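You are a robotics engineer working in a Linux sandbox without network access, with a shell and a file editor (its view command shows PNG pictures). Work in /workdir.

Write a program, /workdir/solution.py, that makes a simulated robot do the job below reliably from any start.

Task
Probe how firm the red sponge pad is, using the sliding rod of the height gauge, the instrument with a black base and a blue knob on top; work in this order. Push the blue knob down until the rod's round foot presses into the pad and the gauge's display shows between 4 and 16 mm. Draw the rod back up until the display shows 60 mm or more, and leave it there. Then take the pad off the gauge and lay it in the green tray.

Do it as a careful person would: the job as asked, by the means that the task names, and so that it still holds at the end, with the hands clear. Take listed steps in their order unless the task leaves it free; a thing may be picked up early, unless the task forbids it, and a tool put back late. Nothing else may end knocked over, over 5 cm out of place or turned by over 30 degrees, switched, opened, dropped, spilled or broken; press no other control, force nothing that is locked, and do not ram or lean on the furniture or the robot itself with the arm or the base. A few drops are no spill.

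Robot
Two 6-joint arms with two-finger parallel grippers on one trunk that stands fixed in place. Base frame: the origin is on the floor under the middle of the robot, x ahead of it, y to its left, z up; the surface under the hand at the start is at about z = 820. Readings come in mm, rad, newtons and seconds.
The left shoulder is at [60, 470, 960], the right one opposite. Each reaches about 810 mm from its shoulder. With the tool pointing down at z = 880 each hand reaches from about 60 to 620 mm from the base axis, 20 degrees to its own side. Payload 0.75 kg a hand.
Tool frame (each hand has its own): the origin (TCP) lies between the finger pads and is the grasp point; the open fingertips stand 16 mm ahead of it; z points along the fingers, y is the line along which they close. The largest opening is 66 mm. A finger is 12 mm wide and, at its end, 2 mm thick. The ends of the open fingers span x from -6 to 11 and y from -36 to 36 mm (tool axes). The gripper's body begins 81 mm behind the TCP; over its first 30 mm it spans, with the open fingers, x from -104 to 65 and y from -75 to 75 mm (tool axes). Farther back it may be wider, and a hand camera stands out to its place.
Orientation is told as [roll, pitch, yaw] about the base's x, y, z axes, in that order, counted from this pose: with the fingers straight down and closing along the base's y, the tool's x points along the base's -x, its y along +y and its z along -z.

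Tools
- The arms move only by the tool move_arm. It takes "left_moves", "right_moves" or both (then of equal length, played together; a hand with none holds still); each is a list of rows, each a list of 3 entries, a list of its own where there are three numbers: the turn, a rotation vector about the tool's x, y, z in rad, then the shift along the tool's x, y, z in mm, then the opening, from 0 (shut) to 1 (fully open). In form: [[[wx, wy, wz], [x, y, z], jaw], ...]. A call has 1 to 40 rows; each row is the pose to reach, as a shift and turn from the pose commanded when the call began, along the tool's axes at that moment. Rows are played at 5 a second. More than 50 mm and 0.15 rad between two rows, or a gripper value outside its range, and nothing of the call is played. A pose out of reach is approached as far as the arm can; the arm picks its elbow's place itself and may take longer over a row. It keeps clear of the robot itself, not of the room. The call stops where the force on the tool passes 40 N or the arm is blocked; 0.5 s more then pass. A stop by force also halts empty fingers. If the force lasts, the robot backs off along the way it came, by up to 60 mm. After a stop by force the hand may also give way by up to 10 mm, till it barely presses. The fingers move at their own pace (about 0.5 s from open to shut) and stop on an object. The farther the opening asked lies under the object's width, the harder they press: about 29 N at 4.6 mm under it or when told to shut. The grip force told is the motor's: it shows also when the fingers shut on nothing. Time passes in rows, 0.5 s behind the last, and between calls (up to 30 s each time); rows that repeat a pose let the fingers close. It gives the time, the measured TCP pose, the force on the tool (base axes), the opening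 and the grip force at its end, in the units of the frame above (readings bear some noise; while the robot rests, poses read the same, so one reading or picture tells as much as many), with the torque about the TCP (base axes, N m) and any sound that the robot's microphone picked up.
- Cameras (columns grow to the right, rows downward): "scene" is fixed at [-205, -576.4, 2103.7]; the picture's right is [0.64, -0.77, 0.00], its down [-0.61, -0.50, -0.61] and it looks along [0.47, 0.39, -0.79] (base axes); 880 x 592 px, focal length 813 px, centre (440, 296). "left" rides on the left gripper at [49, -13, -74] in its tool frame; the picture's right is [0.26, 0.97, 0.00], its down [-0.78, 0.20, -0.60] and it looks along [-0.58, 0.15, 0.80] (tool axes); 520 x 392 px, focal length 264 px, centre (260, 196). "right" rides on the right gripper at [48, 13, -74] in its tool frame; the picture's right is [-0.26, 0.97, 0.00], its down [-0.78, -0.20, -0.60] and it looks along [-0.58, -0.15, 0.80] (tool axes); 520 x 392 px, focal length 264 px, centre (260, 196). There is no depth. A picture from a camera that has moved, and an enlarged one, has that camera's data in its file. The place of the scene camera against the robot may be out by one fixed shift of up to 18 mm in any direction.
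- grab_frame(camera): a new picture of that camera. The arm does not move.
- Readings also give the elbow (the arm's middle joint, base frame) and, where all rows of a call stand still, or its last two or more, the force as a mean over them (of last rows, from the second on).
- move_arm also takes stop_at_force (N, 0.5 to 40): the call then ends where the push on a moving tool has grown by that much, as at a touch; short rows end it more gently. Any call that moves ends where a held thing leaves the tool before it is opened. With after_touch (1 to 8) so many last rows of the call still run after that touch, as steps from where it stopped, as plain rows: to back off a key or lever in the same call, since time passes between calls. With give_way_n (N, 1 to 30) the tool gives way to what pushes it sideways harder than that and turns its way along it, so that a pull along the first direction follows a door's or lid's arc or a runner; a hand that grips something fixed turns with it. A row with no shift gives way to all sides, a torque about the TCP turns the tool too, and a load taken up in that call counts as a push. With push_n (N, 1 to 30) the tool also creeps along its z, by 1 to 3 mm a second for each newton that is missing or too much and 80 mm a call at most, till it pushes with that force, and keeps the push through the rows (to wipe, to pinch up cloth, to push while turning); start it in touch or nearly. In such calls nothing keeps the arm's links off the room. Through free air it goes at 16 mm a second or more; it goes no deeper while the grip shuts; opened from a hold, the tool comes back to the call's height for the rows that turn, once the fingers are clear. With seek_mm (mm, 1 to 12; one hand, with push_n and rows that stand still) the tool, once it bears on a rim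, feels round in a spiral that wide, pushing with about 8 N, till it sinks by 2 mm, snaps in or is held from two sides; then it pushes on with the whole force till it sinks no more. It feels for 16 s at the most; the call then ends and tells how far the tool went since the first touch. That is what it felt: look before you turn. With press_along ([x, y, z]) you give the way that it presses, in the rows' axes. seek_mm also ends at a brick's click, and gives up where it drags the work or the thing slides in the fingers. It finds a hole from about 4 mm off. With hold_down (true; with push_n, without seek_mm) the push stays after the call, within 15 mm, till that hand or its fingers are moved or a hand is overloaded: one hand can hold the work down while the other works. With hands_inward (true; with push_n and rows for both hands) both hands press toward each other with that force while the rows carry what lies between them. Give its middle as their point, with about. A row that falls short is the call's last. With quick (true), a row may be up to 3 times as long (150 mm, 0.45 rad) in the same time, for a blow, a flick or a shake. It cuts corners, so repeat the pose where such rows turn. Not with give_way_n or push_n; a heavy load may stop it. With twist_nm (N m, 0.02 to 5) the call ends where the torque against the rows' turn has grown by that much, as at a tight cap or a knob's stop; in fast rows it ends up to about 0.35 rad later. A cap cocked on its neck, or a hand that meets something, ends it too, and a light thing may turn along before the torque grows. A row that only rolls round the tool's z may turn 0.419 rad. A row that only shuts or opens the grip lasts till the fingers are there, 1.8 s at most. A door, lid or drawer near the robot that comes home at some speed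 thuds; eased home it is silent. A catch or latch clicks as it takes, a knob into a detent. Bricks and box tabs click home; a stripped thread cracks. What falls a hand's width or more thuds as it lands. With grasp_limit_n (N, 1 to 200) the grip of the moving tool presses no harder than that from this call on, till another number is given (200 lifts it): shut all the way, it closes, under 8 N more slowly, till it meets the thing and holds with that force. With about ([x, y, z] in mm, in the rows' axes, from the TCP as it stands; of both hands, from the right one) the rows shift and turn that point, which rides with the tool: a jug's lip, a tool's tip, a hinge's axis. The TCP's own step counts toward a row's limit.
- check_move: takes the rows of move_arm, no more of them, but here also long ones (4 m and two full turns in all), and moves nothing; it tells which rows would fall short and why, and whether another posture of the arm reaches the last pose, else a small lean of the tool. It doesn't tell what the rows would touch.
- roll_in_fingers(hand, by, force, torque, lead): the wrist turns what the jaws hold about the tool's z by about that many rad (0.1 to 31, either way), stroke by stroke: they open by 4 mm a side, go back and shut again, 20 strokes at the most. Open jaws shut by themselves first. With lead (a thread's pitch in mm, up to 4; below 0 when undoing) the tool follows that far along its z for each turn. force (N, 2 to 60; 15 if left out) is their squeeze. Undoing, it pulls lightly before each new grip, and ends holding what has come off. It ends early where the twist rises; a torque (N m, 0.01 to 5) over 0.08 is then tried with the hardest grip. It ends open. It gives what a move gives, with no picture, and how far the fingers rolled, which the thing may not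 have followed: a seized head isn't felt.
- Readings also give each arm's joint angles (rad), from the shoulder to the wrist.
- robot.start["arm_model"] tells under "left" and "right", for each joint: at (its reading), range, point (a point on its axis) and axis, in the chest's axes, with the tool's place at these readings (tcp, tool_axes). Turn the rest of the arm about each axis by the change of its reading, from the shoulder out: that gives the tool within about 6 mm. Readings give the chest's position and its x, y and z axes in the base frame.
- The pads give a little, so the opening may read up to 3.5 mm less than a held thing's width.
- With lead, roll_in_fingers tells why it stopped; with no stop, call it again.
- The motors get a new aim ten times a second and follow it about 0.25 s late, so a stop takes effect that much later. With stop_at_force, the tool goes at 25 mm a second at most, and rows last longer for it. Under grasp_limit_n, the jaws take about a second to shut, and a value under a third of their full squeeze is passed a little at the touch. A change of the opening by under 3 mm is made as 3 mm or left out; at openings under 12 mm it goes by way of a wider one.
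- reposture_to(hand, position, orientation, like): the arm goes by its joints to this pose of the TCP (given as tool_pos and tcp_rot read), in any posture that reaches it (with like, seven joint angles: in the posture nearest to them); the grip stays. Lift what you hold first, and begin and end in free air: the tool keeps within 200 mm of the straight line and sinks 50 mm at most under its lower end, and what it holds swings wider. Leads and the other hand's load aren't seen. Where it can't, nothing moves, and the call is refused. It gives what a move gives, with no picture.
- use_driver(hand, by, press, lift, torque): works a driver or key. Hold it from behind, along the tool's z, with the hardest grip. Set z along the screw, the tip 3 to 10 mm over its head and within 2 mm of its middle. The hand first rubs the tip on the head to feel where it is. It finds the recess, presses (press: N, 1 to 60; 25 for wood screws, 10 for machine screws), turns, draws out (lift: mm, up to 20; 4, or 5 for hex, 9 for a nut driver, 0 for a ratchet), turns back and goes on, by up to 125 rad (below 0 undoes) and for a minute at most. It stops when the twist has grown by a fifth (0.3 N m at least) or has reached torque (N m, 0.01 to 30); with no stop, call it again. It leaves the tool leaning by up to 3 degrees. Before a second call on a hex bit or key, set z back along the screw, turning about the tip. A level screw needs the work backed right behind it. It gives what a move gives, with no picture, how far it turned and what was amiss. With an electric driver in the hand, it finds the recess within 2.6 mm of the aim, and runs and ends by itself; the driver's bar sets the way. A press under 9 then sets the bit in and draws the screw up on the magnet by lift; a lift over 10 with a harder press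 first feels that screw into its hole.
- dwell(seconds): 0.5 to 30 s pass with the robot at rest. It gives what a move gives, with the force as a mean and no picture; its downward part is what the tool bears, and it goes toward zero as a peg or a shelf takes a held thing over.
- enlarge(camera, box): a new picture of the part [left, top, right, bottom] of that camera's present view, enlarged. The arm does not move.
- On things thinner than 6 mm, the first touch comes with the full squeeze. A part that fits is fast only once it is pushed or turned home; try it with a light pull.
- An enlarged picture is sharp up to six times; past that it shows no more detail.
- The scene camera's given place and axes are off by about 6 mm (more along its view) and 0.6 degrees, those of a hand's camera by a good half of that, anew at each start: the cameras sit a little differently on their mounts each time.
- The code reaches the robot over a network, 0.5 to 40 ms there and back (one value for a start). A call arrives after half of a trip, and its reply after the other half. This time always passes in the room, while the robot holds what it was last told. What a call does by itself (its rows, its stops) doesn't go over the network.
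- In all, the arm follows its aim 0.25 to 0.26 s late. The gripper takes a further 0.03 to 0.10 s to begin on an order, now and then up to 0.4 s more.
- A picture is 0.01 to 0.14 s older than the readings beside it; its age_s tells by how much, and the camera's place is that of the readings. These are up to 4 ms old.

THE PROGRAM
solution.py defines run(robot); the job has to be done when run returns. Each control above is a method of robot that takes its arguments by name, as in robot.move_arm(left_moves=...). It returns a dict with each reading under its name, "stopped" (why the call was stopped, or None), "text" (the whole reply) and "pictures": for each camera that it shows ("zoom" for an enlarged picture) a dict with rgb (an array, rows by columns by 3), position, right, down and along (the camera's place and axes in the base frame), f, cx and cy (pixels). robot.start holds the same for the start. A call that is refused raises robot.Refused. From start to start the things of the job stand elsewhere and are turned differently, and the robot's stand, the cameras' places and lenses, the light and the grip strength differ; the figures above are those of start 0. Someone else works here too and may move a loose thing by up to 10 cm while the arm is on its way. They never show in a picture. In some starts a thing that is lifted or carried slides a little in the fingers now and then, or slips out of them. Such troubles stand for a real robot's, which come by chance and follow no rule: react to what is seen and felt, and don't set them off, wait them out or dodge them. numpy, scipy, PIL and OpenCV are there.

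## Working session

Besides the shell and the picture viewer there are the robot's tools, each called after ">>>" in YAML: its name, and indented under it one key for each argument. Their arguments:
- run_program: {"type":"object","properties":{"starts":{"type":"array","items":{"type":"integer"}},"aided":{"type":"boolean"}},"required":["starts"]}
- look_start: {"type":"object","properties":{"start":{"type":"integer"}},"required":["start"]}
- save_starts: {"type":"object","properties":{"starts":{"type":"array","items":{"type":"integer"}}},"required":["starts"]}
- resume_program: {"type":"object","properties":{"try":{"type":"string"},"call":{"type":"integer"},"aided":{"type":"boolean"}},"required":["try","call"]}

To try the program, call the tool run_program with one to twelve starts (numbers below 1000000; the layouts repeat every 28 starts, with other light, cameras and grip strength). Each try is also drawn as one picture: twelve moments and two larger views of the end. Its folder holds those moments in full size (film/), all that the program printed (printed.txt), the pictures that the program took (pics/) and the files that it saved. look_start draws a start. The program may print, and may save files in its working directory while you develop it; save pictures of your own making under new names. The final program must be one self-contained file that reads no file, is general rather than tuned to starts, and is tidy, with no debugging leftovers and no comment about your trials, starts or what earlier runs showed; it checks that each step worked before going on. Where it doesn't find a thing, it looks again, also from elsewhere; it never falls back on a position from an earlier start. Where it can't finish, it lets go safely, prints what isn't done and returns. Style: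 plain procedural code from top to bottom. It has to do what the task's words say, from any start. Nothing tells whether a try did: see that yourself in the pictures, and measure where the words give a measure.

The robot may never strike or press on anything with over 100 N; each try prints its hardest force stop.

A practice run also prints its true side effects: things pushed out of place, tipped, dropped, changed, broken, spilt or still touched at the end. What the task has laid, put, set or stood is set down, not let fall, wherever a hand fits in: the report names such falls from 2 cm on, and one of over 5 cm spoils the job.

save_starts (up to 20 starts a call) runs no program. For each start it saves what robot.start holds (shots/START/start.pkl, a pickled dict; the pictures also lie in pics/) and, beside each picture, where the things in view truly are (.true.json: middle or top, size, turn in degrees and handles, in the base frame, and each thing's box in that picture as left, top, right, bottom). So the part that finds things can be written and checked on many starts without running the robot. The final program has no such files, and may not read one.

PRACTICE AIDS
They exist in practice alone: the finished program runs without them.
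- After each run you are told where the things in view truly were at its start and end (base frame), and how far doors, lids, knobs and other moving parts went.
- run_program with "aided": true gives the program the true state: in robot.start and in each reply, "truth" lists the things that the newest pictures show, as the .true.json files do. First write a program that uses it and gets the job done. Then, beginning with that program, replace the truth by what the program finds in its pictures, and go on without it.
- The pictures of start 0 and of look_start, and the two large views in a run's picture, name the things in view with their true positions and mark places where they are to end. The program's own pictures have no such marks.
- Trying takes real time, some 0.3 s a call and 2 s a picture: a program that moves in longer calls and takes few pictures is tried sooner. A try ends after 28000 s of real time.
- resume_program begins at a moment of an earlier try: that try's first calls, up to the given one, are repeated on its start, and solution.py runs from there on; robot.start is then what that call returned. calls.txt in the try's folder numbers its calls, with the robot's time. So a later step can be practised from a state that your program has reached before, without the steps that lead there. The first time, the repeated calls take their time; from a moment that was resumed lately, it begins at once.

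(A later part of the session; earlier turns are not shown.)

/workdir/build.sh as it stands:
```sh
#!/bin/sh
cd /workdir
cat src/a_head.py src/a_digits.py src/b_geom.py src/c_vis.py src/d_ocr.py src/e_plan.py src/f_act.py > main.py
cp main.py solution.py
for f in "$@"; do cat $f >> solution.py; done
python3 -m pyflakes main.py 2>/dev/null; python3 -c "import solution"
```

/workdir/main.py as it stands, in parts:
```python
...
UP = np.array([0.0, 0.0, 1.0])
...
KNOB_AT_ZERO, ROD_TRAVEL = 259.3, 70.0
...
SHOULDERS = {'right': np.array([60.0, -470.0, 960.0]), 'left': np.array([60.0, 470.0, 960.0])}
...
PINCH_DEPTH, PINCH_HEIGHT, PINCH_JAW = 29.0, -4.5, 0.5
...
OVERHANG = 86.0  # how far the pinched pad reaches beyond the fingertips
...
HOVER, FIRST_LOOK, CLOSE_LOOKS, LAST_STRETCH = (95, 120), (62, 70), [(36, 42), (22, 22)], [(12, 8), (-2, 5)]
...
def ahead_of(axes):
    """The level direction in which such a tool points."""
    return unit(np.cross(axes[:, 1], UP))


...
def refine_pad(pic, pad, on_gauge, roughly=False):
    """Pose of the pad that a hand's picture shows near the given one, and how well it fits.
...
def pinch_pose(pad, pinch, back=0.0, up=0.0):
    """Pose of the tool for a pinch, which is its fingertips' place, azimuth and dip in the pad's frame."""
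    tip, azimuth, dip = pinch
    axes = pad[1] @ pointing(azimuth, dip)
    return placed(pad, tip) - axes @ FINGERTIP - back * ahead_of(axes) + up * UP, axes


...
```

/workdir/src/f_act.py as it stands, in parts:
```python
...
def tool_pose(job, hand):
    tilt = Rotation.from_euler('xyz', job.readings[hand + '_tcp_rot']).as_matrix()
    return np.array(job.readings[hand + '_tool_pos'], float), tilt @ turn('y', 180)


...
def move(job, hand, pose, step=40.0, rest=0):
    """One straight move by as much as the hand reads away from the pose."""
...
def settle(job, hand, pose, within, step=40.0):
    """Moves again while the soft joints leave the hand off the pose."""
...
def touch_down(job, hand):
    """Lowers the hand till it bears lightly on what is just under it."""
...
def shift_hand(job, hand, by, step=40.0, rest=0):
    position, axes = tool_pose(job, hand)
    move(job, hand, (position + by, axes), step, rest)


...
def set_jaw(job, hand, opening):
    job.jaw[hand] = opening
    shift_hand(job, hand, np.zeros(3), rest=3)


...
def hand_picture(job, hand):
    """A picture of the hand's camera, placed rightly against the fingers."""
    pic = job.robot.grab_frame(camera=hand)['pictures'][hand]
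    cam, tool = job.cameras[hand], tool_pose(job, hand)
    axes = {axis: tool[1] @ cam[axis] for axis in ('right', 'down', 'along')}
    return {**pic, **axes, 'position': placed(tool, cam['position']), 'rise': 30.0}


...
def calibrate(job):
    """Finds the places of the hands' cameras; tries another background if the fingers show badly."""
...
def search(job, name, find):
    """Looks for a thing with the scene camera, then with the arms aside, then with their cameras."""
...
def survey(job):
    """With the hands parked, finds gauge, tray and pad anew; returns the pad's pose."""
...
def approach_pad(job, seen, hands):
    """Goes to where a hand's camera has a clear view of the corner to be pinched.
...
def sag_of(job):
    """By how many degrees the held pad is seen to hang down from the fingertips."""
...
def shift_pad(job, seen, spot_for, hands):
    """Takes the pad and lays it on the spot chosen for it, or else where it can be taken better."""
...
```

View /tmp/m.png

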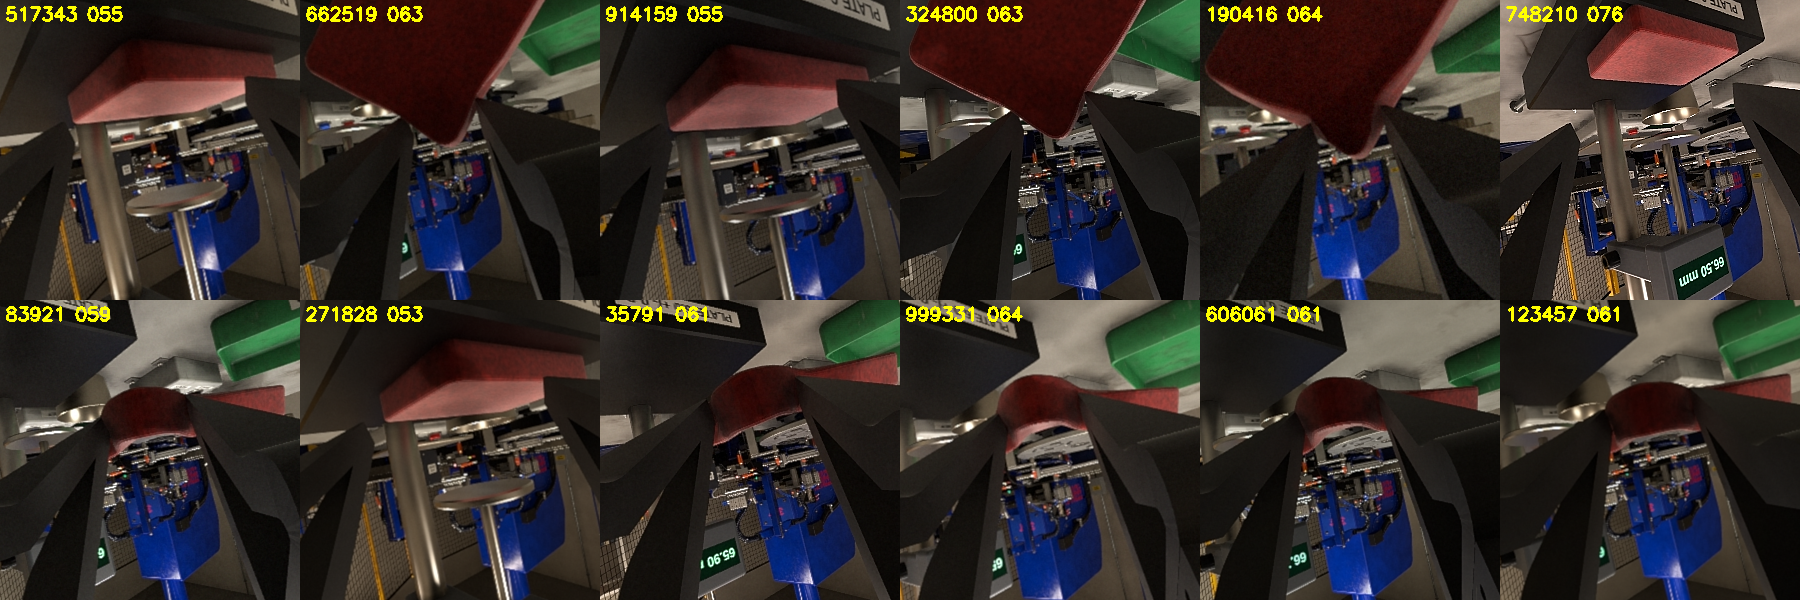

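```bash
cd /workdir; cat > dev/t24.py <<'E'
import re,glob,sys,numpy as np
np.set_printoptions(suppress=True,precision=1,linewidth=200)
def arr(s): return np.array([float(x) for x in s.split()])
rows=[]
for f in sorted(glob.glob('runs/*/trace.txt')):
    n=int(f[5:8])
    if n<int(sys.argv[1]) or n>int(sys.argv[2]): continue
    L=open(f).read().split('\n')
    ip=[i for i,l in enumerate(L) if l.startswith('   pinch (')]
    if not ip: continue
    i=ip[0]; dip=int(re.search(r', (\d+)\)\)$',L[i])[1])
    it=[k for k in range(i,len(L)) if 'touch None' in L[k]]
    if not it: continue
    it=it[0]
    mv=lambda l:re.search(r'to \[(.*?)\] err \[(.*?)\] \[(.*?)\] F \[(.*?)\] w (\S+) (\S+)',l)
    m=mv(L[it-1]); tgt=arr(m[1]); m2=mv(L[it+3]); at=arr(m2[1])+arr(m2[2])
    pads=[l for l in L[i:it] if '  pad [' in l]
    pm=re.search(r'pad \[(.*?)\] \[(.*?)\] \[(.*?)\] (\S+)',pads[-1])
    d=at-tgt; a=np.array([1,1,0])/2**.5; s=np.array([-1,1,0])/2**.5
    rest='\n'.join(L[it+4:it+16])
    slip=('slipping' in rest or 'not in the fingers' in rest)
    forces=[float(mv(l)[6]) for l in L[it+1:it+9] if mv(l)]
    rows.append((slip,f[5:-10],dip,d@a+2,d@s,d[2]+5,arr(pm[3])[:2],pm[4],float(m2[5]),forces[:6]))
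for r in sorted(rows,key=lambda r:(r[0],r[3])): print(int(r[0]),r[1].ljust(16),r[2],'deep %.1f side %.1f up %.1f'%r[3:6],*r[6:])
E
python dev/t24.py 39 41
```

```text
0 041_start159357  35 deep 5.0 side -0.3 up 1.7 [-1.2  6.3] 0.76 33.6 [0.1, 1.4, 2.0, 2.6, 1.7, 2.0]
0 040_start336001  35 deep 5.4 side -0.0 up -0.4 [-0.7 -0.6] 0.83 31.7 [0.7, 2.0, 3.3, 2.0, 1.6, 1.7]
0 040_start392006  40 deep 5.5 side -1.4 up -1.1 [-0.   0.1] 0.88 32.6 [0.2, 2.1, 2.7, 2.2, 2.4, 1.8]
0 039_start235220  35 deep 5.6 side -1.5 up -0.2 [-0.  -0.4] 0.88 31.6 [0.0, 1.3, 3.4, 2.1, 1.6, 1.8]
0 040_start347202  40 deep 6.0 side -0.1 up -0.8 [1.1 2.8] 0.81 32.0 [0.2, 1.4, 2.7, 2.3, 2.1, 1.9]
0 040_start291225  40 deep 6.1 side -2.1 up 1.9 [-0.3  2.3] 0.85 32.2 [0.0, 1.6, 2.5, 2.2, 1.8, 1.7]
0 039_start168014  35 deep 6.2 side 0.8 up 0.1 [-0.   0.7] 0.85 33.6 [0.1, 2.1, 1.9, 2.3, 1.6, 1.9]
0 039_start179215  40 deep 6.4 side -2.1 up 0.5 [-1.3 -1.9] 0.9 32.8 [0.0, 1.8, 2.9, 2.8, 1.8, 1.8]
0 040_start403207  40 deep 6.5 side -1.8 up -0.2 [0.2 1.9] 0.86 33.2 [0.0, 1.5, 2.9, 2.5, 1.8, 1.6]
0 041_start83921   40 deep 6.7 side -1.1 up 0.6 [1.  2.6] 0.73 33.6 [0.1, 1.3, 2.5, 1.5, 1.6, 1.7]
0 040_start380805  40 deep 6.8 side -1.0 up 1.2 [1.6 2.1] 0.84 32.0 [0.2, 1.3, 2.3, 2.0, 2.1, 2.0]
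0 041_start123457  40 deep 6.8 side -1.4 up 0.9 [1.5 2.3] 0.8 32.9 [0.0, 0.1, 2.7, 2.1, 1.6, 1.7]
0 041_start271828  35 deep 6.8 side -0.8 up 0.7 [-2.6  2.7] 0.82 32.1 [0.0, 1.1, 2.9, 1.7, 2.2, 1.6]
0 041_start606061  40 deep 6.8 side -1.7 up 0.2 [ 0.1 -0.3] 0.86 32.5 [0.0, 1.5, 2.8, 1.2, 1.9, 1.7]
0 039_start212818  40 deep 6.8 side -2.4 up -0.4 [0.4 0.5] 0.88 33.4 [0.1, 1.7, 2.4, 1.4, 1.8, 1.6]
0 039_start201617  40 deep 6.9 side -1.8 up 0.6 [ 1.3 -1.2] 0.86 31.9 [0.1, 1.3, 2.5, 2.0, 2.1, 1.6]
0 041_start428571  40 deep 6.9 side -2.7 up 0.8 [ 2.3 -1.8] 0.89 32.0 [0.1, 1.8, 2.7, 2.5, 1.6, 2.1]
0 039_start156813  35 deep 6.9 side 1.0 up -0.1 [-1.  -1.8] 0.86 31.9 [0.5, 1.4, 3.1, 2.3, 2.0, 2.2]
0 041_start914159  40 deep 6.9 side -1.8 up 0.1 [-1.4 -1.8] 0.88 34.2 [0.6, 0.8, 2.3, 1.8, 1.5, 1.1]
0 040_start358403  40 deep 7.0 side -2.2 up 1.5 [ 0.8 -2. ] 0.87 31.7 [0.8, 1.9, 3.1, 2.2, 2.1, 1.9]
0 041_start999331  40 deep 7.0 side 0.5 up -0.9 [-0.2  0.9] 0.85 31.9 [0.2, 1.0, 3.7, 2.1, 1.6, 2.1]
0 039_start145612  40 deep 7.1 side -1.0 up -0.3 [-0.4  1.7] 0.87 33.3 [0.0, 1.6, 2.7, 1.4, 1.7, 1.9]
0 039_start268823  35 deep 7.1 side 0.0 up -1.1 [-0.7  3. ] 0.68 31.6 [0.0, 1.6, 3.6, 1.3, 2.1, 2.2]
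0 040_start302426  40 deep 7.2 side 0.1 up -0.4 [-0.3  0.1] 0.87 31.5 [0.4, 1.4, 2.5, 2.0, 1.9, 2.7]
0 040_start280024  35 deep 7.4 side 0.1 up 0.3 [ 2.  -0.7] 0.84 32.3 [0.3, 1.7, 3.3, 2.4, 1.9, 1.8]
0 041_start35791   40 deep 7.5 side -1.8 up -0.6 [0.6 2. ] 0.85 31.3 [0.1, 1.6, 2.7, 1.9, 1.7, 2.1]
0 039_start246421  40 deep 7.7 side -3.0 up -0.2 [ 0.4 -1.3] 0.84 41.9 [0.0, 0.8, 1.6, 1.7, 2.2, 2.1]
0 039_start224019  40 deep 7.9 side -1.3 up -0.7 [-3.3  3.9] 0.85 32.0 [0.0, 1.7, 2.3, 1.9, 1.8, 1.7]
0 040_start313627  40 deep 7.9 side -0.4 up 0.8 [0.7 0.2] 0.87 31.5 [0.0, 1.9, 2.8, 3.4, 2.0, 1.4]
0 039_start257622  40 deep 7.9 side 0.1 up 0.7 [0.1 0.3] 0.87 31.7 [0.1, 1.4, 2.6, 2.1, 1.7, 1.1]
0 040_start369604  40 deep 8.2 side 0.5 up 0.7 [-1.4  2. ] 0.88 31.9 [0.0, 2.1, 2.5, 2.7, 1.2, 2.2]
1 041_start662519  35 deep 5.9 side -0.9 up -0.9 [0.5 1. ] 0.84 31.2 [0.2, 1.1, 4.0, 1.1, 0.8, 0.3]
1 041_start517343  35 deep 6.7 side -0.1 up 0.2 [-1.7 -1.4] 0.9 31.4 [0.1, 1.6, 2.9, 1.3, 0.9, 0.3]
1 039_start190416  35 deep 7.0 side -1.9 up -0.4 [ 0.8 -0.2] 0.82 32.0 [0.1, 0.7, 3.0, 1.8, 1.4, 0.5]
1 040_start324800  40 deep 7.3 side -1.8 up -0.4 [ 2.1 -2.5] 0.88 32.5 [0.6, 1.5, 3.1, 1.3, 0.7, 0.7]
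1 041_start748210  40 deep 7.4 side -0.7 up -1.0 [0.6 0.2] 0.87 33.6 [0.6, 1.7, 2.8, 1.0, 0.9]
```

```bash
cd /workdir; for r in 041_start662519 041_start517343 039_start190416 040_start324800 041_start748210 041_start914159; do echo $r $(grep -B1 -m1 "touch None" runs/$r/trace.txt | head -1 | cut -c1-8); done
cat > dev/x10.py <<'E'

def run(robot):
    job = SimpleNamespace(robot=robot, readings=dict(robot.start), jaw={h: 1.0 for h in SHOULDERS}, holder=None)
    hand = 'right'; z0 = tool_pose(job, hand)[0].copy(); F = []
    ahead = ahead_of(tool_pose(job, hand)[1])
    if MODE == 'touch':
        touch_down(job, hand)
    else:
        shift_hand(job, hand, 4 * ahead + MODE * UP, rest=1)
    for opening in ((1 + PINCH_JAW) / 2, PINCH_JAW):
        set_jaw(job, hand, opening); F.append(job.readings['right_grasp_force'])
    p, R = tool_pose(job, hand); d = p - z0
    try:
        for by in (28 * UP - 20 * ahead, [-115, 0, 50], [-115, 0, 95]):
            for k in range(2):
                move(job, hand, (p + by, R), 25); F.append(job.readings['right_grasp_force'])
    except Trouble as e: print(e)
    F.append(robot.dwell(seconds=3)['right_grasp_force'])
    t = [t for t in robot.grab_frame(camera=hand)['truth'] if 'pad' in t['name']]
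    print('RESULT', MODE, 'ahead %.1f up %.1f' % (d @ ahead, d[2]), F, t and (round(t[0]['centre'][2] - tool_pose(job, hand)[0][2]), [c[2] for c in t[0]['corners']]))
E
(cat dev/x10.py; echo "MODE='touch'") > /tmp/x.py; ./build.sh /tmp/x.py
```

```text
041_start662519 [45] t=
041_start517343 [50] t=
039_start190416 [45] t=
040_start324800 [43] t=
041_start748210 [45] t=
041_start914159 [50] t=
```

>>> resume_program:
  try: "041_start662519"
  call: 45
  aided: true

```text
start 662519: the program ran to its end; ended at 56 s after 11 calls; force stops 0; side effects: scourer is still touched; picture: runs/042_start662519/film.png
truly, at the start (base frame, mm): gauge plunger middle [533.0, -210.0, 1026.0], slid to 1.3 (shut 0.0, open 70.0); scouring pad middle [513.0, -210.0, 868.0]; green tray top [379.0, 108.0, 823.0], turned 77.0 degrees
truly, at the end (base frame, mm): gauge plunger middle [533.0, -208.0, 1023.0], slid to 4.6 (shut 0.0, open 70.0); scouring pad middle [405.0, -207.0, 949.0]; green tray top [379.0, 108.0, 823.0], turned 77.0 degrees; height gauge middle [560.0, -209.0, 960.0], turned -91.0 degrees; stud middle [638.0, -80.0, 831.0], turned 175.0 degrees; stud middle [649.0, -89.0, 841.0], turned 88.0 degrees; stud middle [653.0, -80.0, 831.0], turned -5.0 degrees; stud middle [661.0, -75.0, 840.0], turned -87.0 degrees; steel cup middle [660.0, -80.0, 845.0], turned -90.0 degrees; hole gauge middle [690.0, -360.0, 835.0], turned -90.0 degrees; stud middle [667.0, -80.0, 831.0], turned 175.0 degrees; round table index button middle [581.0, 41.0, 865.0], slid to -0.0 (shut 0.0, open 4.0); stud middle [705.0, -166.0, 827.0], turned 120.0 degrees; stud middle [682.0, -80.0, 831.0], turned -5.0 degrees; stud middle [718.0, -279.0, 827.0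], turned 65.0 degrees; green tray middle [379.0, 108.0, 840.0], turned 77.0 degrees
truly, parts that move: gauge plunger slides from 0 (shut) to 70 (open) mm: 1.3 at the start, 1.3 to 57.2 on the way, 4.6 at the end; round table index button slides from 0 (shut) to 4 (open) mm: -0 at the start, -0 to -0 on the way, -0 at the end; round table power switch turns from 0 (shut) to 90 (open) degrees: 0 at the start, 0 to 0 on the way, 0 at the end
RESULT touch ahead 3.7 up -6.9 [1.4, 3.6, 2.2, 1.8, 1.8, 1.9, 1.3, 1.7, 2.1] (-20, [938.0, 947.0, 952.0, 954.0])
```

>>> resume_program:
  try: "040_start324800"
  call: 43
  aided: true

```text
start 324800: the program ran to its end; ended at 54 s after 11 calls; force stops 0; side effects: scourer is still touched; picture: runs/043_start324800/film.png
truly, at the start (base frame, mm): gauge plunger middle [533.0, -260.0, 1026.0], slid to 1.3 (shut 0.0, open 70.0); scouring pad middle [513.0, -260.0, 868.0]; green tray top [386.0, -3.0, 823.0], turned 85.0 degrees; height gauge middle [560.0, -260.0, 960.0], turned -90.0 degrees
truly, at the end (base frame, mm): gauge plunger middle [533.0, -260.0, 1024.0], slid to 3.1 (shut 0.0, open 70.0); scouring pad middle [388.0, -274.0, 918.0]; green tray top [386.0, -3.0, 823.0], turned 85.0 degrees; height gauge middle [560.0, -260.0, 960.0], turned -90.0 degrees; green tray middle [386.0, -3.0, 840.0], turned 85.0 degrees; stud middle [638.0, -130.0, 831.0], turned 175.0 degrees; stud middle [649.0, -139.0, 841.0], turned 88.0 degrees; stud middle [691.0, -278.0, 827.0], turned -25.0 degrees; stud middle [653.0, -130.0, 831.0], turned -5.0 degrees; stud middle [661.0, -125.0, 840.0], turned -87.0 degrees; steel cup middle [660.0, -130.0, 845.0], turned -90.0 degrees; hole gauge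 middle [690.0, -410.0, 835.0], turned -90.0 degrees; stud middle [667.0, -130.0, 831.0], turned 175.0 degrees; round table index button middle [581.0, -9.0, 865.0], slid to -0.0 (shut 0.0, open 4.0); stud middle [705.0, -216.0, 827.0], turned 120.0 degrees; stud middle [682.0, -130.0, 831.0], turned -5.0 degrees
truly, parts that move: gauge plunger slides from 0 (shut) to 70 (open) mm: 1.3 at the start, 1.3 to 56.7 on the way, 3.1 at the end; round table index button slides from 0 (shut) to 4 (open) mm: -0 at the start, -0 to -0 on the way, -0 at the end; round table power switch turns from 0 (shut) to 90 (open) degrees: 0 at the start, 0 to 0 on the way, 0 at the end
RESULT touch ahead 5.0 up -5.4 [1.2, 2.9, 1.2, 0.8, 0.9, 0.2, 0.2, 0.2, 0.4] (-57, [934.0, 905.0, 902.0, 931.0])
```

```bash
cd /workdir; (cat dev/x10.py; echo "MODE=-3") > /tmp/x.py; ./build.sh /tmp/x.py
```

```text
(no output)
```

>>> resume_program:
  try: "041_start662519"
  call: 45
  aided: true

```text
start 662519: the program ran to its end; ended at 55 s after 11 calls; force stops 0; side effects: scourer is still touched; picture: runs/044_start662519/film.png
truly, at the start (base frame, mm): gauge plunger middle [533.0, -210.0, 1026.0], slid to 1.3 (shut 0.0, open 70.0); scouring pad middle [513.0, -210.0, 868.0]; green tray top [379.0, 108.0, 823.0], turned 77.0 degrees
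truly, at the end (base frame, mm): gauge plunger middle [533.0, -208.0, 1023.0], slid to 4.4 (shut 0.0, open 70.0); scouring pad middle [404.0, -209.0, 950.0]; green tray top [379.0, 108.0, 823.0], turned 77.0 degrees; height gauge middle [560.0, -209.0, 960.0], turned -91.0 degrees; stud middle [638.0, -80.0, 831.0], turned 175.0 degrees; stud middle [649.0, -89.0, 841.0], turned 88.0 degrees; stud middle [653.0, -80.0, 831.0], turned -5.0 degrees; stud middle [661.0, -75.0, 840.0], turned -87.0 degrees; steel cup middle [660.0, -80.0, 845.0], turned -90.0 degrees; hole gauge middle [690.0, -360.0, 835.0], turned -90.0 degrees; stud middle [667.0, -80.0, 831.0], turned 175.0 degrees; round table index button middle [581.0, 41.0, 865.0], slid to -0.0 (shut 0.0, open 4.0); stud middle [705.0, -166.0, 827.0], turned 120.0 degrees; stud middle [682.0, -80.0, 831.0], turned -5.0 degrees; stud middle [718.0, -279.0, 827.0], turned 65.0 degrees; green tray middle [379.0, 108.0, 840.0], turned 77.0 degrees
truly, parts that move: gauge plunger slides from 0 (shut) to 70 (open) mm: 1.3 at the start, 1.3 to 4.4 on the way, 4.4 at the end; round table index button slides from 0 (shut) to 4 (open) mm: -0 at the start, -0 to -0 on the way, -0 at the end
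RESULT -3 ahead 6.7 up -1.1 [1.6, 2.7, 2.2, 1.7, 1.7, 1.8, 1.9, 1.9, 2.0] (-26, [934.0, 946.0, 958.0, 959.0])
```

>>> resume_program:
  try: "040_start324800"
  call: 43
  aided: true

```text
start 324800: the program ran to its end; ended at 53 s after 11 calls; force stops 0; side effects: scourer is still touched; picture: runs/045_start324800/film.png
truly, at the start (base frame, mm): gauge plunger middle [533.0, -260.0, 1026.0], slid to 1.3 (shut 0.0, open 70.0); scouring pad middle [513.0, -260.0, 868.0]; green tray top [386.0, -3.0, 823.0], turned 85.0 degrees; height gauge middle [560.0, -260.0, 960.0], turned -90.0 degrees
truly, at the end (base frame, mm): gauge plunger middle [533.0, -260.0, 1024.0], slid to 2.9 (shut 0.0, open 70.0); scouring pad middle [405.0, -258.0, 949.0]; green tray top [386.0, -3.0, 823.0], turned 85.0 degrees; height gauge middle [560.0, -260.0, 960.0], turned -90.0 degrees; green tray middle [386.0, -3.0, 840.0], turned 85.0 degrees; stud middle [638.0, -130.0, 831.0], turned 175.0 degrees; stud middle [649.0, -139.0, 841.0], turned 88.0 degrees; stud middle [691.0, -278.0, 827.0], turned -25.0 degrees; stud middle [653.0, -130.0, 831.0], turned -5.0 degrees; stud middle [661.0, -125.0, 840.0], turned -87.0 degrees; steel cup middle [660.0, -130.0, 845.0], turned -90.0 degrees; hole gauge middle [690.0, -410.0, 835.0], turned -90.0 degrees; stud middle [667.0, -130.0, 831.0], turned 175.0 degrees; round table index button middle [581.0, -9.0, 865.0], slid to -0.0 (shut 0.0, open 4.0); stud middle [705.0, -216.0, 827.0], turned 120.0 degrees; stud middle [682.0, -130.0, 831.0], turned -5.0 degrees
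truly, parts that move: gauge plunger slides from 0 (shut) to 70 (open) mm: 1.3 at the start, 1.3 to 2.9 on the way, 2.9 at the end; round table index button slides from 0 (shut) to 4 (open) mm: -0 at the start, -0 to -0 on the way, -0 at the end
RESULT -3 ahead 5.4 up -1.3 [1.9, 3.0, 1.8, 1.6, 2.1, 1.2, 1.2, 1.9, 2.1] (-29, [958.0, 930.0, 945.0, 960.0])
```

```bash
cd /workdir; cat > dev/x11.py <<'E'

def run(robot):
    job = SimpleNamespace(
        robot=robot, readings=dict(robot.start), cameras={}, gauge=None, tray=None,
        jaw={hand: 1.0 for hand in SHOULDERS}, offset={hand: np.zeros(3) for hand in SHOULDERS},
        reading=ROD_TRAVEL, holder=None, laid=False)
    job.home = {hand: tool_pose(job, hand) for hand in SHOULDERS}
    calibrate(job)
    rng = np.random.default_rng(int(robot.start['pictures']['scene']['rgb'].sum()))
    seen = survey(job)
    hand, pinch, pad = approach_pad(job, seen, ['right'])
    first = pad
    out = open('res.txt', 'w')
    for cycle in range(NCYC):
        for at in CLOSE_LOOKS:
            move(job, hand, pinch_pose(pad, pinch, *at), step=15)
            nearer, share = refine_pad(hand_picture(job, hand), pad, True, roughly=at == CLOSE_LOOKS[0] and cycle > 0)
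            if share > 0.7: pad = nearer
            if share < 0.3: print('lost'); return
        h = HEIGHTS[cycle % len(HEIGHTS)]
        if h is None:
            for at in LAST_STRETCH: move(job, hand, pinch_pose(pad, pinch, *at), step=10)
            touch_down(job, hand)
        else:
            for at in ((12, h + 4), (-rng.uniform(*DEEP), h)): move(job, hand, pinch_pose(pad, pinch, *at), step=10)
        F = []
        for opening in ((1 + PINCH_JAW) / 2, PINCH_JAW):
            set_jaw(job, hand, opening); F.append(job.readings['right_grasp_force'])
        p, R = tool_pose(job, hand); ahead = ahead_of(R); d = p - pinch_pose(pad, pinch)[0]
        try:
            for by in [30 * UP - 20 * ahead] * 2 + [42 * UP - 20 * ahead]:
                move(job, hand, (p + by, R), 25); F.append(job.readings['right_grasp_force'])
            for k in range(2): F.append(robot.dwell(seconds=1)['right_grasp_force'])
            t = [t for t in robot.grab_frame(camera=hand)['truth'] if 'pad' in t['name']]
            z = tool_pose(job, hand)[0][2] - p[2]
            print(h, pinch[2], '%.1f %.1f %.1f %.2f' % (d @ ahead, d @ np.cross(UP, ahead), d[2], np.mean(F[-3:])), round(z), *([t[0]['centre'][2] - 868, *[c[2] - 868 for c in t[0]['corners']]] if t else []), F, file=out, flush=True)
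            goal = pinch_pose(first, pinch, -6, 0)
            settle(job, hand, (goal[0] + 25 * UP, goal[1]), 5, 15); settle(job, hand, (goal[0] + 8 * UP, goal[1]), 5, 15)
            touch_down(job, hand)
            set_jaw(job, hand, 1.0)
            pad = first
            settle(job, hand, pinch_pose(pad, pinch, *FIRST_LOOK), 12)
            pad, share = refine_pad(hand_picture(job, hand), pad, True, roughly=True)
            if share < 0.5: print('lost2'); return
        except Trouble as e:
            print(e); return
E
(cat dev/x11.py; echo "NCYC, HEIGHTS, DEEP = 12, [None, 1, 3, 5, 7, None], (3, 7)") > /tmp/x.py; ./build.sh /tmp/x.py
```

```text
(no output)
```

>>> run_program:
  starts: [662519,324800,517343,190416,748210,914159,3,17]
  aided: true

```text
start 662519: the program ran to its end; ended at 299 s after 282 calls; force stops 0; side effects: none; picture: runs/046_start662519/film.png
truly, at the start (base frame, mm): gauge plunger middle [533.0, -210.0, 1026.0], slid to 1.3 (shut 0.0, open 70.0); scouring pad middle [513.0, -210.0, 868.0]; green tray top [379.0, 108.0, 823.0], turned 77.0 degrees
truly, at the end (base frame, mm): gauge plunger middle [533.0, -210.0, 1025.0], slid to 2.5 (shut 0.0, open 70.0); scouring pad middle [524.0, -202.0, 868.0]; green tray top [379.0, 108.0, 823.0], turned 77.0 degrees; height gauge middle [560.0, -210.0, 960.0], turned -90.0 degrees; hole gauge middle [690.0, -360.0, 835.0], turned -90.0 degrees; brass nut middle [668.0, -454.0, 830.0], turned -87.0 degrees; stud middle [718.0, -279.0, 827.0], turned 65.0 degrees; stud middle [649.0, -89.0, 841.0], turned 88.0 degrees; stud middle [638.0, -80.0, 831.0], turned 175.0 degrees; stud middle [705.0, -166.0, 827.0], turned 120.0 degrees; stud middle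 [653.0, -80.0, 831.0], turned -5.0 degrees; steel cup middle [660.0, -80.0, 845.0], turned -90.0 degrees; stud middle [661.0, -75.0, 840.0], turned -87.0 degrees; stud middle [740.0, -218.0, 827.0], turned -170.0 degrees; studded test flange middle [670.0, -500.0, 837.0], turned -87.0 degrees; stud middle [667.0, -80.0, 831.0], turned 175.0 degrees
truly, parts that move: gauge plunger slides from 0 (shut) to 70 (open) mm: 1.3 at the start, 1.3 to 2.5 on the way, 2.5 at the end

start 324800: the program ran to its end; ended at 286 s after 289 calls; force stops 0; side effects: none; picture: runs/046_start324800/film.png
truly, at the start (base frame, mm): gauge plunger middle [533.0, -260.0, 1026.0], slid to 1.3 (shut 0.0, open 70.0); scouring pad middle [513.0, -260.0, 868.0]; green tray top [386.0, -3.0, 823.0], turned 85.0 degrees; height gauge middle [560.0, -260.0, 960.0], turned -90.0 degrees
truly, at the end (base frame, mm): gauge plunger middle [533.0, -260.0, 1025.0], slid to 2.7 (shut 0.0, open 70.0); scouring pad middle [519.0, -247.0, 868.0]; green tray top [386.0, -3.0, 823.0], turned 85.0 degrees; height gauge middle [560.0, -260.0, 960.0], turned -90.0 degrees; stud middle [691.0, -278.0, 827.0], turned -25.0 degrees; hole gauge middle [690.0, -410.0, 835.0], turned -90.0 degrees; stud middle [718.0, -329.0, 827.0], turned 65.0 degrees; brass nut middle [668.0, -504.0, 830.0], turned -87.0 degrees; stud middle [649.0, -139.0, 841.0], turned 88.0 degrees; stud middle [638.0, -130.0, 831.0], turned 175.0 degrees; stud middle [653.0, -130.0, 831.0], turned -5.0 degrees; stud middle [705.0, -216.0, 827.0], turned 120.0 degrees; steel cup middle [660.0, -130.0, 845.0], turned -90.0 degrees; stud middle [661.0, -125.0, 840.0], turned -87.0 degrees; stud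 middle [740.0, -268.0, 827.0], turned -170.0 degrees; stud middle [667.0, -130.0, 831.0], turned 175.0 degrees
truly, parts that move: gauge plunger slides from 0 (shut) to 70 (open) mm: 1.3 at the start, 1.3 to 2.7 on the way, 2.7 at the end

start 517343: the program ran to its end; ended at 283 s after 280 calls; force stops 0; side effects: none; picture: runs/046_start517343/film.png
truly, at the start (base frame, mm): gauge plunger middle [533.0, -210.0, 1026.0], slid to 1.3 (shut 0.0, open 70.0); scouring pad middle [513.0, -210.0, 868.0]; green tray top [335.0, 152.0, 823.0], turned -110.0 degrees
truly, at the end (base frame, mm): gauge plunger middle [533.0, -210.0, 1024.0], slid to 3.1 (shut 0.0, open 70.0); scouring pad middle [517.0, -196.0, 868.0]; green tray top [335.0, 152.0, 823.0], turned -110.0 degrees; height gauge middle [560.0, -210.0, 960.0], turned -90.0 degrees; hole gauge middle [690.0, -360.0, 835.0], turned -90.0 degrees; brass nut middle [668.0, -454.0, 830.0], turned -87.0 degrees; stud middle [718.0, -279.0, 827.0], turned 65.0 degrees; stud middle [649.0, -89.0, 841.0], turned 88.0 degrees; stud middle [638.0, -80.0, 831.0], turned 175.0 degrees; stud middle [653.0, -80.0, 831.0], turned -5.0 degrees; stud middle [705.0, -166.0, 827.0], turned 120.0 degrees; steel cup middle [660.0, -80.0, 845.0], turned -90.0 degrees; stud middle [661.0, -75.0, 840.0], turned -87.0 degrees; stud middle [740.0, -218.0, 827.0], turned -170.0 degrees; stud middle [667.0, -80.0, 831.0], turned 175.0 degrees; studded test flange middle [670.0, -500.0, 837.0], turned -87.0 degrees
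truly, parts that move: gauge plunger slides from 0 (shut) to 70 (open) mm: 1.3 at the start, 1.3 to 3.1 on the way, 3.1 at the end; round table index button slides from 0 (shut) to 4 (open) mm: -0 at the start, -0 to -0 on the way, -0 at the end

start 190416: the program ran to its end; ended at 299 s after 285 calls; force stops 0; side effects: none; picture: runs/046_start190416/film.png
truly, at the start (base frame, mm): gauge plunger middle [533.0, -210.0, 1026.0], slid to 1.3 (shut 0.0, open 70.0); scouring pad middle [513.0, -210.0, 868.0]; green tray top [352.0, 183.0, 823.0], turned -72.0 degrees; green tray middle [352.0, 183.0, 840.0], turned -72.0 degrees
truly, at the end (base frame, mm): gauge plunger middle [533.0, -210.0, 1025.0], slid to 2.3 (shut 0.0, open 70.0); scouring pad middle [525.0, -197.0, 868.0]; green tray top [352.0, 183.0, 823.0], turned -72.0 degrees; height gauge middle [560.0, -210.0, 960.0], turned -90.0 degrees; hole gauge middle [690.0, -360.0, 835.0], turned -90.0 degrees; brass nut middle [668.0, -454.0, 830.0], turned -87.0 degrees; stud middle [718.0, -279.0, 827.0], turned 65.0 degrees; stud middle [649.0, -89.0, 841.0], turned 88.0 degrees; stud middle [638.0, -80.0, 831.0], turned 175.0 degrees; stud middle [705.0, -166.0, 827.0], turned 120.0 degrees; stud middle [653.0, -80.0, 831.0], turned -5.0 degrees; steel cup middle [660.0, -80.0, 845.0], turned -90.0 degrees; stud middle [661.0, -75.0, 840.0], turned -87.0 degrees; stud middle [740.0, -218.0, 827.0], turned -170.0 degrees; studded test flange middle [670.0, -500.0, 837.0], turned -87.0 degrees; stud middle [667.0, -80.0, 831.0], turned 175.0 degrees
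truly, parts that move: gauge plunger slides from 0 (shut) to 70 (open) mm: 1.3 at the start, 1.3 to 2.3 on the way, 2.3 at the end

start 748210: the program ran to its end; ended at 297 s after 282 calls; force stops 0; side effects: scouring pad was let fall 3 cm into its place; picture: runs/046_start748210/film.png
truly, at the start (base frame, mm): gauge plunger middle [533.0, -210.0, 1026.0], slid to 1.3 (shut 0.0, open 70.0); scouring pad middle [513.0, -210.0, 868.0]; green tray top [332.0, 183.0, 823.0], turned 2.0 degrees; green tray middle [332.0, 183.0, 840.0], turned 2.0 degrees
truly, at the end (base frame, mm): gauge plunger middle [533.0, -210.0, 1025.0], slid to 2.8 (shut 0.0, open 70.0); scouring pad middle [536.0, -186.0, 868.0]; green tray top [332.0, 183.0, 823.0], turned 2.0 degrees; height gauge middle [560.0, -210.0, 960.0], turned -90.0 degrees; hole gauge middle [690.0, -360.0, 835.0], turned -90.0 degrees; stud middle [691.0, -228.0, 827.0], turned -25.0 degrees; brass nut middle [668.0, -454.0, 830.0], turned -87.0 degrees; stud middle [718.0, -279.0, 827.0], turned 65.0 degrees; stud middle [649.0, -89.0, 841.0], turned 88.0 degrees; stud middle [638.0, -80.0, 831.0], turned 175.0 degrees; stud middle [705.0, -166.0, 827.0], turned 120.0 degrees; stud middle [653.0, -80.0, 831.0], turned -5.0 degrees; steel cup middle [660.0, -80.0, 845.0], turned -90.0 degrees; stud middle [661.0, -75.0, 840.0], turned -87.0 degrees; stud middle [740.0, -218.0, 827.0], turned -170.0 degrees; studded test flange middle [670.0, -500.0, 837.0], turned -87.0 degrees
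truly, parts that move: gauge plunger slides from 0 (shut) to 70 (open) mm: 1.3 at the start, 1.3 to 2.8 on the way, 2.8 at the end

start 914159: the program ran to its end; ended at 284 s after 284 calls; force stops 0; side effects: none; picture: runs/046_start914159/film.png
truly, at the start (base frame, mm): gauge plunger middle [533.0, -210.0, 1026.0], slid to 1.3 (shut 0.0, open 70.0); scouring pad middle [513.0, -210.0, 868.0]; green tray top [335.0, 152.0, 823.0], turned -110.0 degrees
truly, at the end (base frame, mm): gauge plunger middle [533.0, -210.0, 1024.0], slid to 3.3 (shut 0.0, open 70.0); scouring pad middle [519.0, -200.0, 868.0]; green tray top [335.0, 152.0, 823.0], turned -110.0 degrees; height gauge middle [560.0, -210.0, 960.0], turned -90.0 degrees; hole gauge middle [690.0, -360.0, 835.0], turned -90.0 degrees; brass nut middle [668.0, -454.0, 830.0], turned -87.0 degrees; stud middle [718.0, -279.0, 827.0], turned 65.0 degrees; stud middle [649.0, -89.0, 841.0], turned 88.0 degrees; stud middle [638.0, -80.0, 831.0], turned 175.0 degrees; stud middle [653.0, -80.0, 831.0], turned -5.0 degrees; stud middle [705.0, -166.0, 827.0], turned 120.0 degrees; steel cup middle [660.0, -80.0, 845.0], turned -90.0 degrees; stud middle [661.0, -75.0, 840.0], turned -87.0 degrees; stud middle [740.0, -218.0, 827.0], turned -170.0 degrees; stud middle [667.0, -80.0, 831.0], turned 175.0 degrees; studded test flange middle [670.0, -500.0, 837.0], turned -87.0 degrees
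truly, parts that move: gauge plunger slides from 0 (shut) to 70 (open) mm: 1.3 at the start, 1.3 to 3.3 on the way, 3.3 at the end; round table index button slides from 0 (shut) to 4 (open) mm: -0 at the start, -0 to -0 on the way, -0 at the end

start 3: the program ran to its end; ended at 288 s after 285 calls; force stops 0; side effects: none; picture: runs/046_start3/film.png
truly, at the start (base frame, mm): gauge plunger middle [583.0, -210.0, 1026.0], slid to 1.3 (shut 0.0, open 70.0); scouring pad middle [563.0, -210.0, 868.0]; green tray top [424.0, 207.0, 823.0], turned 45.0 degrees; green tray middle [424.0, 207.0, 840.0], turned 45.0 degrees
truly, at the end (base frame, mm): gauge plunger middle [583.0, -210.0, 1025.0], slid to 2.8 (shut 0.0, open 70.0); scouring pad middle [568.0, -199.0, 868.0]; green tray top [424.0, 207.0, 823.0], turned 45.0 degrees; height gauge middle [610.0, -210.0, 960.0], turned -90.0 degrees; hole gauge middle [740.0, -360.0, 835.0], turned -90.0 degrees; stud middle [768.0, -279.0, 827.0], turned 65.0 degrees; brass nut middle [718.0, -454.0, 830.0], turned -87.0 degrees; stud middle [699.0, -89.0, 841.0], turned 88.0 degrees; stud middle [703.0, -80.0, 831.0], turned -5.0 degrees; stud middle [755.0, -166.0, 827.0], turned 120.0 degrees; steel cup middle [710.0, -80.0, 845.0], turned -90.0 degrees; stud middle [711.0, -75.0, 840.0], turned -87.0 degrees; stud middle [790.0, -218.0, 827.0], turned -170.0 degrees; stud middle [717.0, -80.0, 831.0], turned 175.0 degrees; studded test flange middle [720.0, -500.0, 837.0], turned -87.0 degrees; stud middle [732.0, -80.0, 831.0], turned -5.0 degrees
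truly, parts that move: gauge plunger slides from 0 (shut) to 70 (open) mm: 1.3 at the start, 1.3 to 2.8 on the way, 2.8 at the end; round table index button slides from 0 (shut) to 4 (open) mm: -0 at the start, -0 to -0 on the way, -0 at the end

start 17: the program ran to its end; ended at 292 s after 285 calls; force stops 0; side effects: none; picture: runs/046_start17/film.png
truly, at the start (base frame, mm): gauge plunger middle [583.0, -260.0, 1026.0], slid to 1.3 (shut 0.0, open 70.0); scouring pad middle [563.0, -260.0, 868.0]; green tray top [430.0, 78.0, 823.0], turned -132.0 degrees
truly, at the end (base frame, mm): gauge plunger middle [583.0, -260.0, 1024.0], slid to 3.1 (shut 0.0, open 70.0); scouring pad middle [573.0, -249.0, 868.0]; green tray top [430.0, 78.0, 823.0], turned -132.0 degrees; height gauge middle [610.0, -260.0, 960.0], turned -90.0 degrees; hole gauge middle [740.0, -410.0, 835.0], turned -90.0 degrees; stud middle [741.0, -278.0, 827.0], turned -25.0 degrees; brass nut middle [718.0, -504.0, 830.0], turned -87.0 degrees; stud middle [768.0, -329.0, 827.0], turned 65.0 degrees; stud middle [699.0, -139.0, 841.0], turned 88.0 degrees; stud middle [688.0, -130.0, 831.0], turned 175.0 degrees; stud middle [703.0, -130.0, 831.0], turned -5.0 degrees; stud middle [755.0, -216.0, 827.0], turned 120.0 degrees; steel cup middle [710.0, -130.0, 845.0], turned -90.0 degrees; stud middle [711.0, -125.0, 840.0], turned -87.0 degrees; stud middle [790.0, -268.0, 827.0], turned -170.0 degrees; stud middle [717.0, -130.0, 831.0], turned 175.0 degrees
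truly, parts that move: gauge plunger slides from 0 (shut) to 70 (open) mm: 1.3 at the start, 1.3 to 3.1 on the way, 3.1 at the end
```

```bash
cd /workdir; cat runs/046_*/res.txt | sed 's/\.0 / /g; s/\[.*//' | sort -k5,5g
```

```text
None 40 7.4 -0.5 -1.1 0.87 38 18 27 5 11 32 
None 35 6.3 -1 -1 1.60 39 28 37 20 22 29 
None 40 6.9 -1.4 -0.8 1.83 39 29 36 21 25 31 
None 35 5.8 -0.2 -0.7 2.23 38 30 35 25 27 29 
None 40 6.5 -0.2 -0.7 1.83 38 28 36 20 25 29 
None 35 5.7 -1.2 -0.6 2.13 37 29 35 22 25 31 
None 35 6.5 -0.2 -0.6 2.13 40 22 26 4 14 36 
None 35 6.6 -1.2 -0.6 1.90 40 29 37 22 23 30 
None 40 7.3 -1.7 -0.6 1.80 39 30 37 22 26 31 
None 40 7.3 -4.1 -0.6 0.83 39 19 18 5 9 34 
None 40 6.5 -1.5 -0.4 1.70 37 29 36 21 26 30 
None 40 7.1 -3.5 -0.4 0.53 40 20 22 4 12 36 
None 35 6.1 0.9 -0.3 2.17 42 25 28 6 22 41 
None 35 7.4 -1.5 -0.3 2.00 40 25 29 13 23 30 
None 40 6.5 -1.6 -0.3 1.70 40 31 38 24 29 31 
None 40 7.1 -1.4 -0.3 1.53 40 26 10 15 33 38 
None 40 8 -2.1 -0.3 2.17 40 24 8 22 32 33 
None 35 7 -0.2 -0.2 1.37 40 21 26 4 19 37 
None 35 6.2 -0.8 -0 2.10 42 32 38 25 27 34 
None 40 5.8 -2.7 0 2.13 40 31 37 19 25 36 
None 40 7.5 -0.4 0 1.83 39 33 39 27 30 32 
1 40 7.1 -0.7 0.1 1.87 42 33 24 30 35 39 
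1 35 4.6 -0.4 0.2 2.03 38 30 36 24 27 30 
None 35 6.2 -1.4 0.2 2.07 39 34 40 30 32 30 
None 40 7.8 -1.2 0.2 1.17 39 20 27 4 19 36 
None 35 6.5 -1.6 0.5 1.87 41 28 18 27 31 34 
None 35 7.7 0.5 0.7 1.90 38 24 32 5 20 40 
None 40 7 -0.3 0.7 1.60 40 29 40 17 23 33 
None 40 7.5 -1.2 0.9 1.83 38 28 38 15 23 31 
None 40 6.4 -2.6 1.1 2.20 39 33 39 25 30 35 
1 40 6.2 -1.6 1.4 1.97 39 32 37 23 28 36 
None 40 7.6 -2.6 1.6 1.87 38 31 37 21 26 35 
None 40 5.3 -1.8 1.7 2.03 38 31 37 23 29 32 
1 40 7.7 0 1.8 1.70 38 29 40 15 23 34 
1 35 7.9 0.2 1.9 1.80 39 31 39 19 23 36 
1 40 8.4 -0.9 2 1.67 37 29 37 17 25 33 
None 40 7 -1.6 2 2.47 38 32 24 29 33 37 
1 35 9.3 0.9 2.2 1.93 40 31 22 28 34 35 
1 40 4.8 0.9 2.2 2.27 40 32 38 23 30 33 
1 40 7.8 1 2.2 1.93 37 29 39 16 23 34 
1 40 5.5 -0.5 2.3 1.90 39 32 39 22 29 35 
1 35 7 -1.9 2.4 2.27 37 22 29 5 18 34 
1 35 7.6 1.1 2.4 1.83 40 31 40 20 23 36 
1 40 9.1 0.9 2.4 1.63 40 29 39 14 22 36 
None 40 8.1 -2.1 2.7 1.67 40 36 31 35 33 40 
1 35 6.7 2.4 2.9 1.70 40 26 35 12 22 32 
1 40 8.1 -1 2.9 1.67 38 33 38 24 29 36 
3 35 7 0.6 3.1 2.00 39 25 33 9 21 33 
1 40 5.6 0.5 3.2 1.77 37 27 34 15 26 32 
3 35 5.5 0.9 3.4 1.70 39 27 13 24 32 34 
3 40 7.4 -0.8 3.4 1.87 38 34 25 31 36 39 
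3 40 8.3 -1 3.6 1.57 38 25 34 8 23 34 
3 40 7.2 -1.5 3.7 1.67 37 22 32 4 20 33 
3 40 4.8 -1.1 3.9 1.90 38 27 36 10 23 35 
3 35 5.8 -0.4 4 1.83 38 26 12 24 32 33 
3 40 6.4 0.9 4 1.87 42 27 36 9 24 37 
3 40 7.2 -0.9 4 1.73 40 33 40 21 30 36 
3 35 6.8 0.9 4.2 1.87 39 30 38 17 26 35 
3 40 6.3 -0.1 4.2 1.97 38 28 37 12 25 36 
3 35 7.4 0.4 4.3 1.97 40 30 38 18 27 36 
3 40 9.3 -1.6 4.6 1.70 38 29 38 14 25 37 
5 40 8 -0.7 4.8 1.90 40 26 36 8 23 36 
3 40 6.5 -0.7 4.9 1.60 36 24 33 5 19 35 
5 35 8.2 -1 4.9 1.77 38 25 9 22 33 34 
5 40 7.4 0.6 5.2 2.10 37 24 34 4 20 35 
5 40 5 -0.1 5.3 1.73 38 22 4 20 33 31 
3 40 6.2 1 5.4 2.00 39 31 19 29 35 37 
5 35 8.4 -0.1 5.4 2.13 38 24 32 7 20 33 
3 35 8.4 0.5 5.8 1.77 40 26 35 10 23 34 
5 40 9.3 -0.6 5.8 2.07 39 25 5 21 38 33 
5 35 7.1 0.5 6 1.77 40 28 38 13 25 36 
5 35 6.9 -0.7 6.1 1.77 39 25 8 22 35 34 
5 40 8 -0.6 6.2 2.10 40 30 15 27 37 38 
5 40 8.4 -0.2 6.5 1.60 40 31 20 30 35 38 
5 35 7.6 -0 6.6 1.57 38 28 12 24 37 36 
7 40 4 -0.1 6.6 1.70 38 29 11 25 39 37 
5 40 9.2 -1.5 6.8 2.03 37 25 36 4 21 38 
7 35 5.6 -0.5 6.8 1.87 38 24 5 20 34 34 
7 40 8 -0.4 7 1.63 39 24 34 4 22 37 
7 35 6.7 -0.1 7.1 1.53 40 24 33 4 22 38 
5 40 5.3 -0.7 7.3 1.83 39 28 38 6 23 41 
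5 40 6.2 -0 7.3 1.77 38 27 37 7 23 39 
7 35 4.4 -0.6 7.5 1.63 40 26 36 7 22 37 
7 40 8.2 -0.8 7.5 1.93 40 25 34 4 23 40 
7 40 6.9 0.3 7.7 1.50 36 24 33 4 23 38 
5 35 3.9 0.2 7.8 1.80 37 24 4 21 36 32 
7 40 6.1 0.2 7.9 1.47 38 25 34 4 22 39 
5 40 5.2 -2.5 8.1 1.93 40 28 36 4 25 45 
7 40 7.3 -0.9 8.2 1.57 39 26 36 4 23 41 
7 40 9.2 0.6 8.2 1.67 41 28 7 24 40 37 
7 40 5.5 -0.8 8.4 1.90 38 24 33 4 23 39 
7 40 5.9 -0.2 8.5 1.63 42 28 38 4 25 46 
7 35 8.8 -0 8.7 1.67 38 25 35 4 23 40 
7 40 6.3 -0.4 8.9 1.53 36 23 4 21 35 32 
7 35 7.7 -0.6 9 1.67 38 25 35 4 23 40 
7 35 7.4 2.1 9.1 1.57 38 23 32 4 21 36 
```

```bash
cd /workdir; cat > dev/x12.py <<'E'

def run(robot):
    job = SimpleNamespace(
        robot=robot, readings=dict(robot.start), cameras={}, gauge=None, tray=None,
        jaw={hand: 1.0 for hand in SHOULDERS}, offset={hand: np.zeros(3) for hand in SHOULDERS},
        reading=ROD_TRAVEL, holder=None, laid=False)
    job.home = {hand: tool_pose(job, hand) for hand in SHOULDERS}
    calibrate(job)
    rng = np.random.default_rng(int(robot.start['pictures']['scene']['rgb'].sum()))
    shift_pad(job, survey(job), spot_on_table, ['right'])
    seen = survey(job)
    hand, pinch, pad = approach_pad(job, seen, ['right'])
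    first = pad
    job.offset[hand] = np.zeros(3)
    out = open('res.txt', 'w')
    combos = list(itertools.product(DIPS, HEIGHTS)); rng.shuffle(combos)
    for cycle, (dip, h) in enumerate(combos):
        pinch = pinch[0], pinch[1], dip
        try:
            for at in CLOSE_LOOKS:
                settle(job, hand, pinch_pose(pad, pinch, *at), 8, step=15)
                nearer, share = refine_pad(hand_picture(job, hand), pad, False)
                if share > 0.7: pad = nearer
                if share < 0.3: print('lost'); return
            if h < 0:
                for at in ((12, 8), (-2, 5)): move(job, hand, pinch_pose(pad, pinch, *at), step=10)
                touch_down(job, hand)
            else:
                for at in ((12, h + 4), (-5, h)): move(job, hand, pinch_pose(pad, pinch, *at), step=10)
            F = []
            for opening in ((1 + PINCH_JAW) / 2, PINCH_JAW):
                set_jaw(job, hand, opening); F.append(job.readings['right_grasp_force'])
            p, R = tool_pose(job, hand); ahead = ahead_of(R); d = p - pinch_pose(pad, pinch)[0]
            for by in [125 * UP] * 2:
                move(job, hand, (p + by, R), 25); F.append(job.readings['right_grasp_force'])
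            for k in range(3): F.append(robot.dwell(seconds=1)['right_grasp_force'])
            job.holder = hand; sag = sag_of(job); job.holder = None
            print(dip, h, '%.1f %.1f %.1f %.2f' % (d @ ahead, d @ np.cross(UP, ahead), d[2], np.mean(F[-4:])), sag, F, file=out, flush=True)
            for angle in np.radians([angle for angle in (70, 52, 35) if angle < sag]):
                move(job, hand, pinch_pose(first, pinch, OVERHANG * (np.cos(angle) - 1), OVERHANG * np.sin(angle)), step=20)
            settle(job, hand, pinch_pose(first, pinch, 0, 28), 8, 25); settle(job, hand, pinch_pose(first, pinch, 0, 10), 6, 25)
            touch_down(job, hand)
            set_jaw(job, hand, 1.0)
            settle(job, hand, pinch_pose(first, pinch, 10, 30), 12)
            settle(job, hand, pinch_pose(first, pinch, *FIRST_LOOK), 12)
            pad, share = refine_pad(hand_picture(job, hand), first, False, roughly=True)
            if share < 0.5: print('lost2'); return
        except Trouble as e:
            print(e); return
E
(cat dev/x12.py; echo "DIPS, HEIGHTS = [45, 55, 65, 80], [-1, 2, 4.5]") > /tmp/x.py; ./build.sh /tmp/x.py
```

```text
(no output)
```

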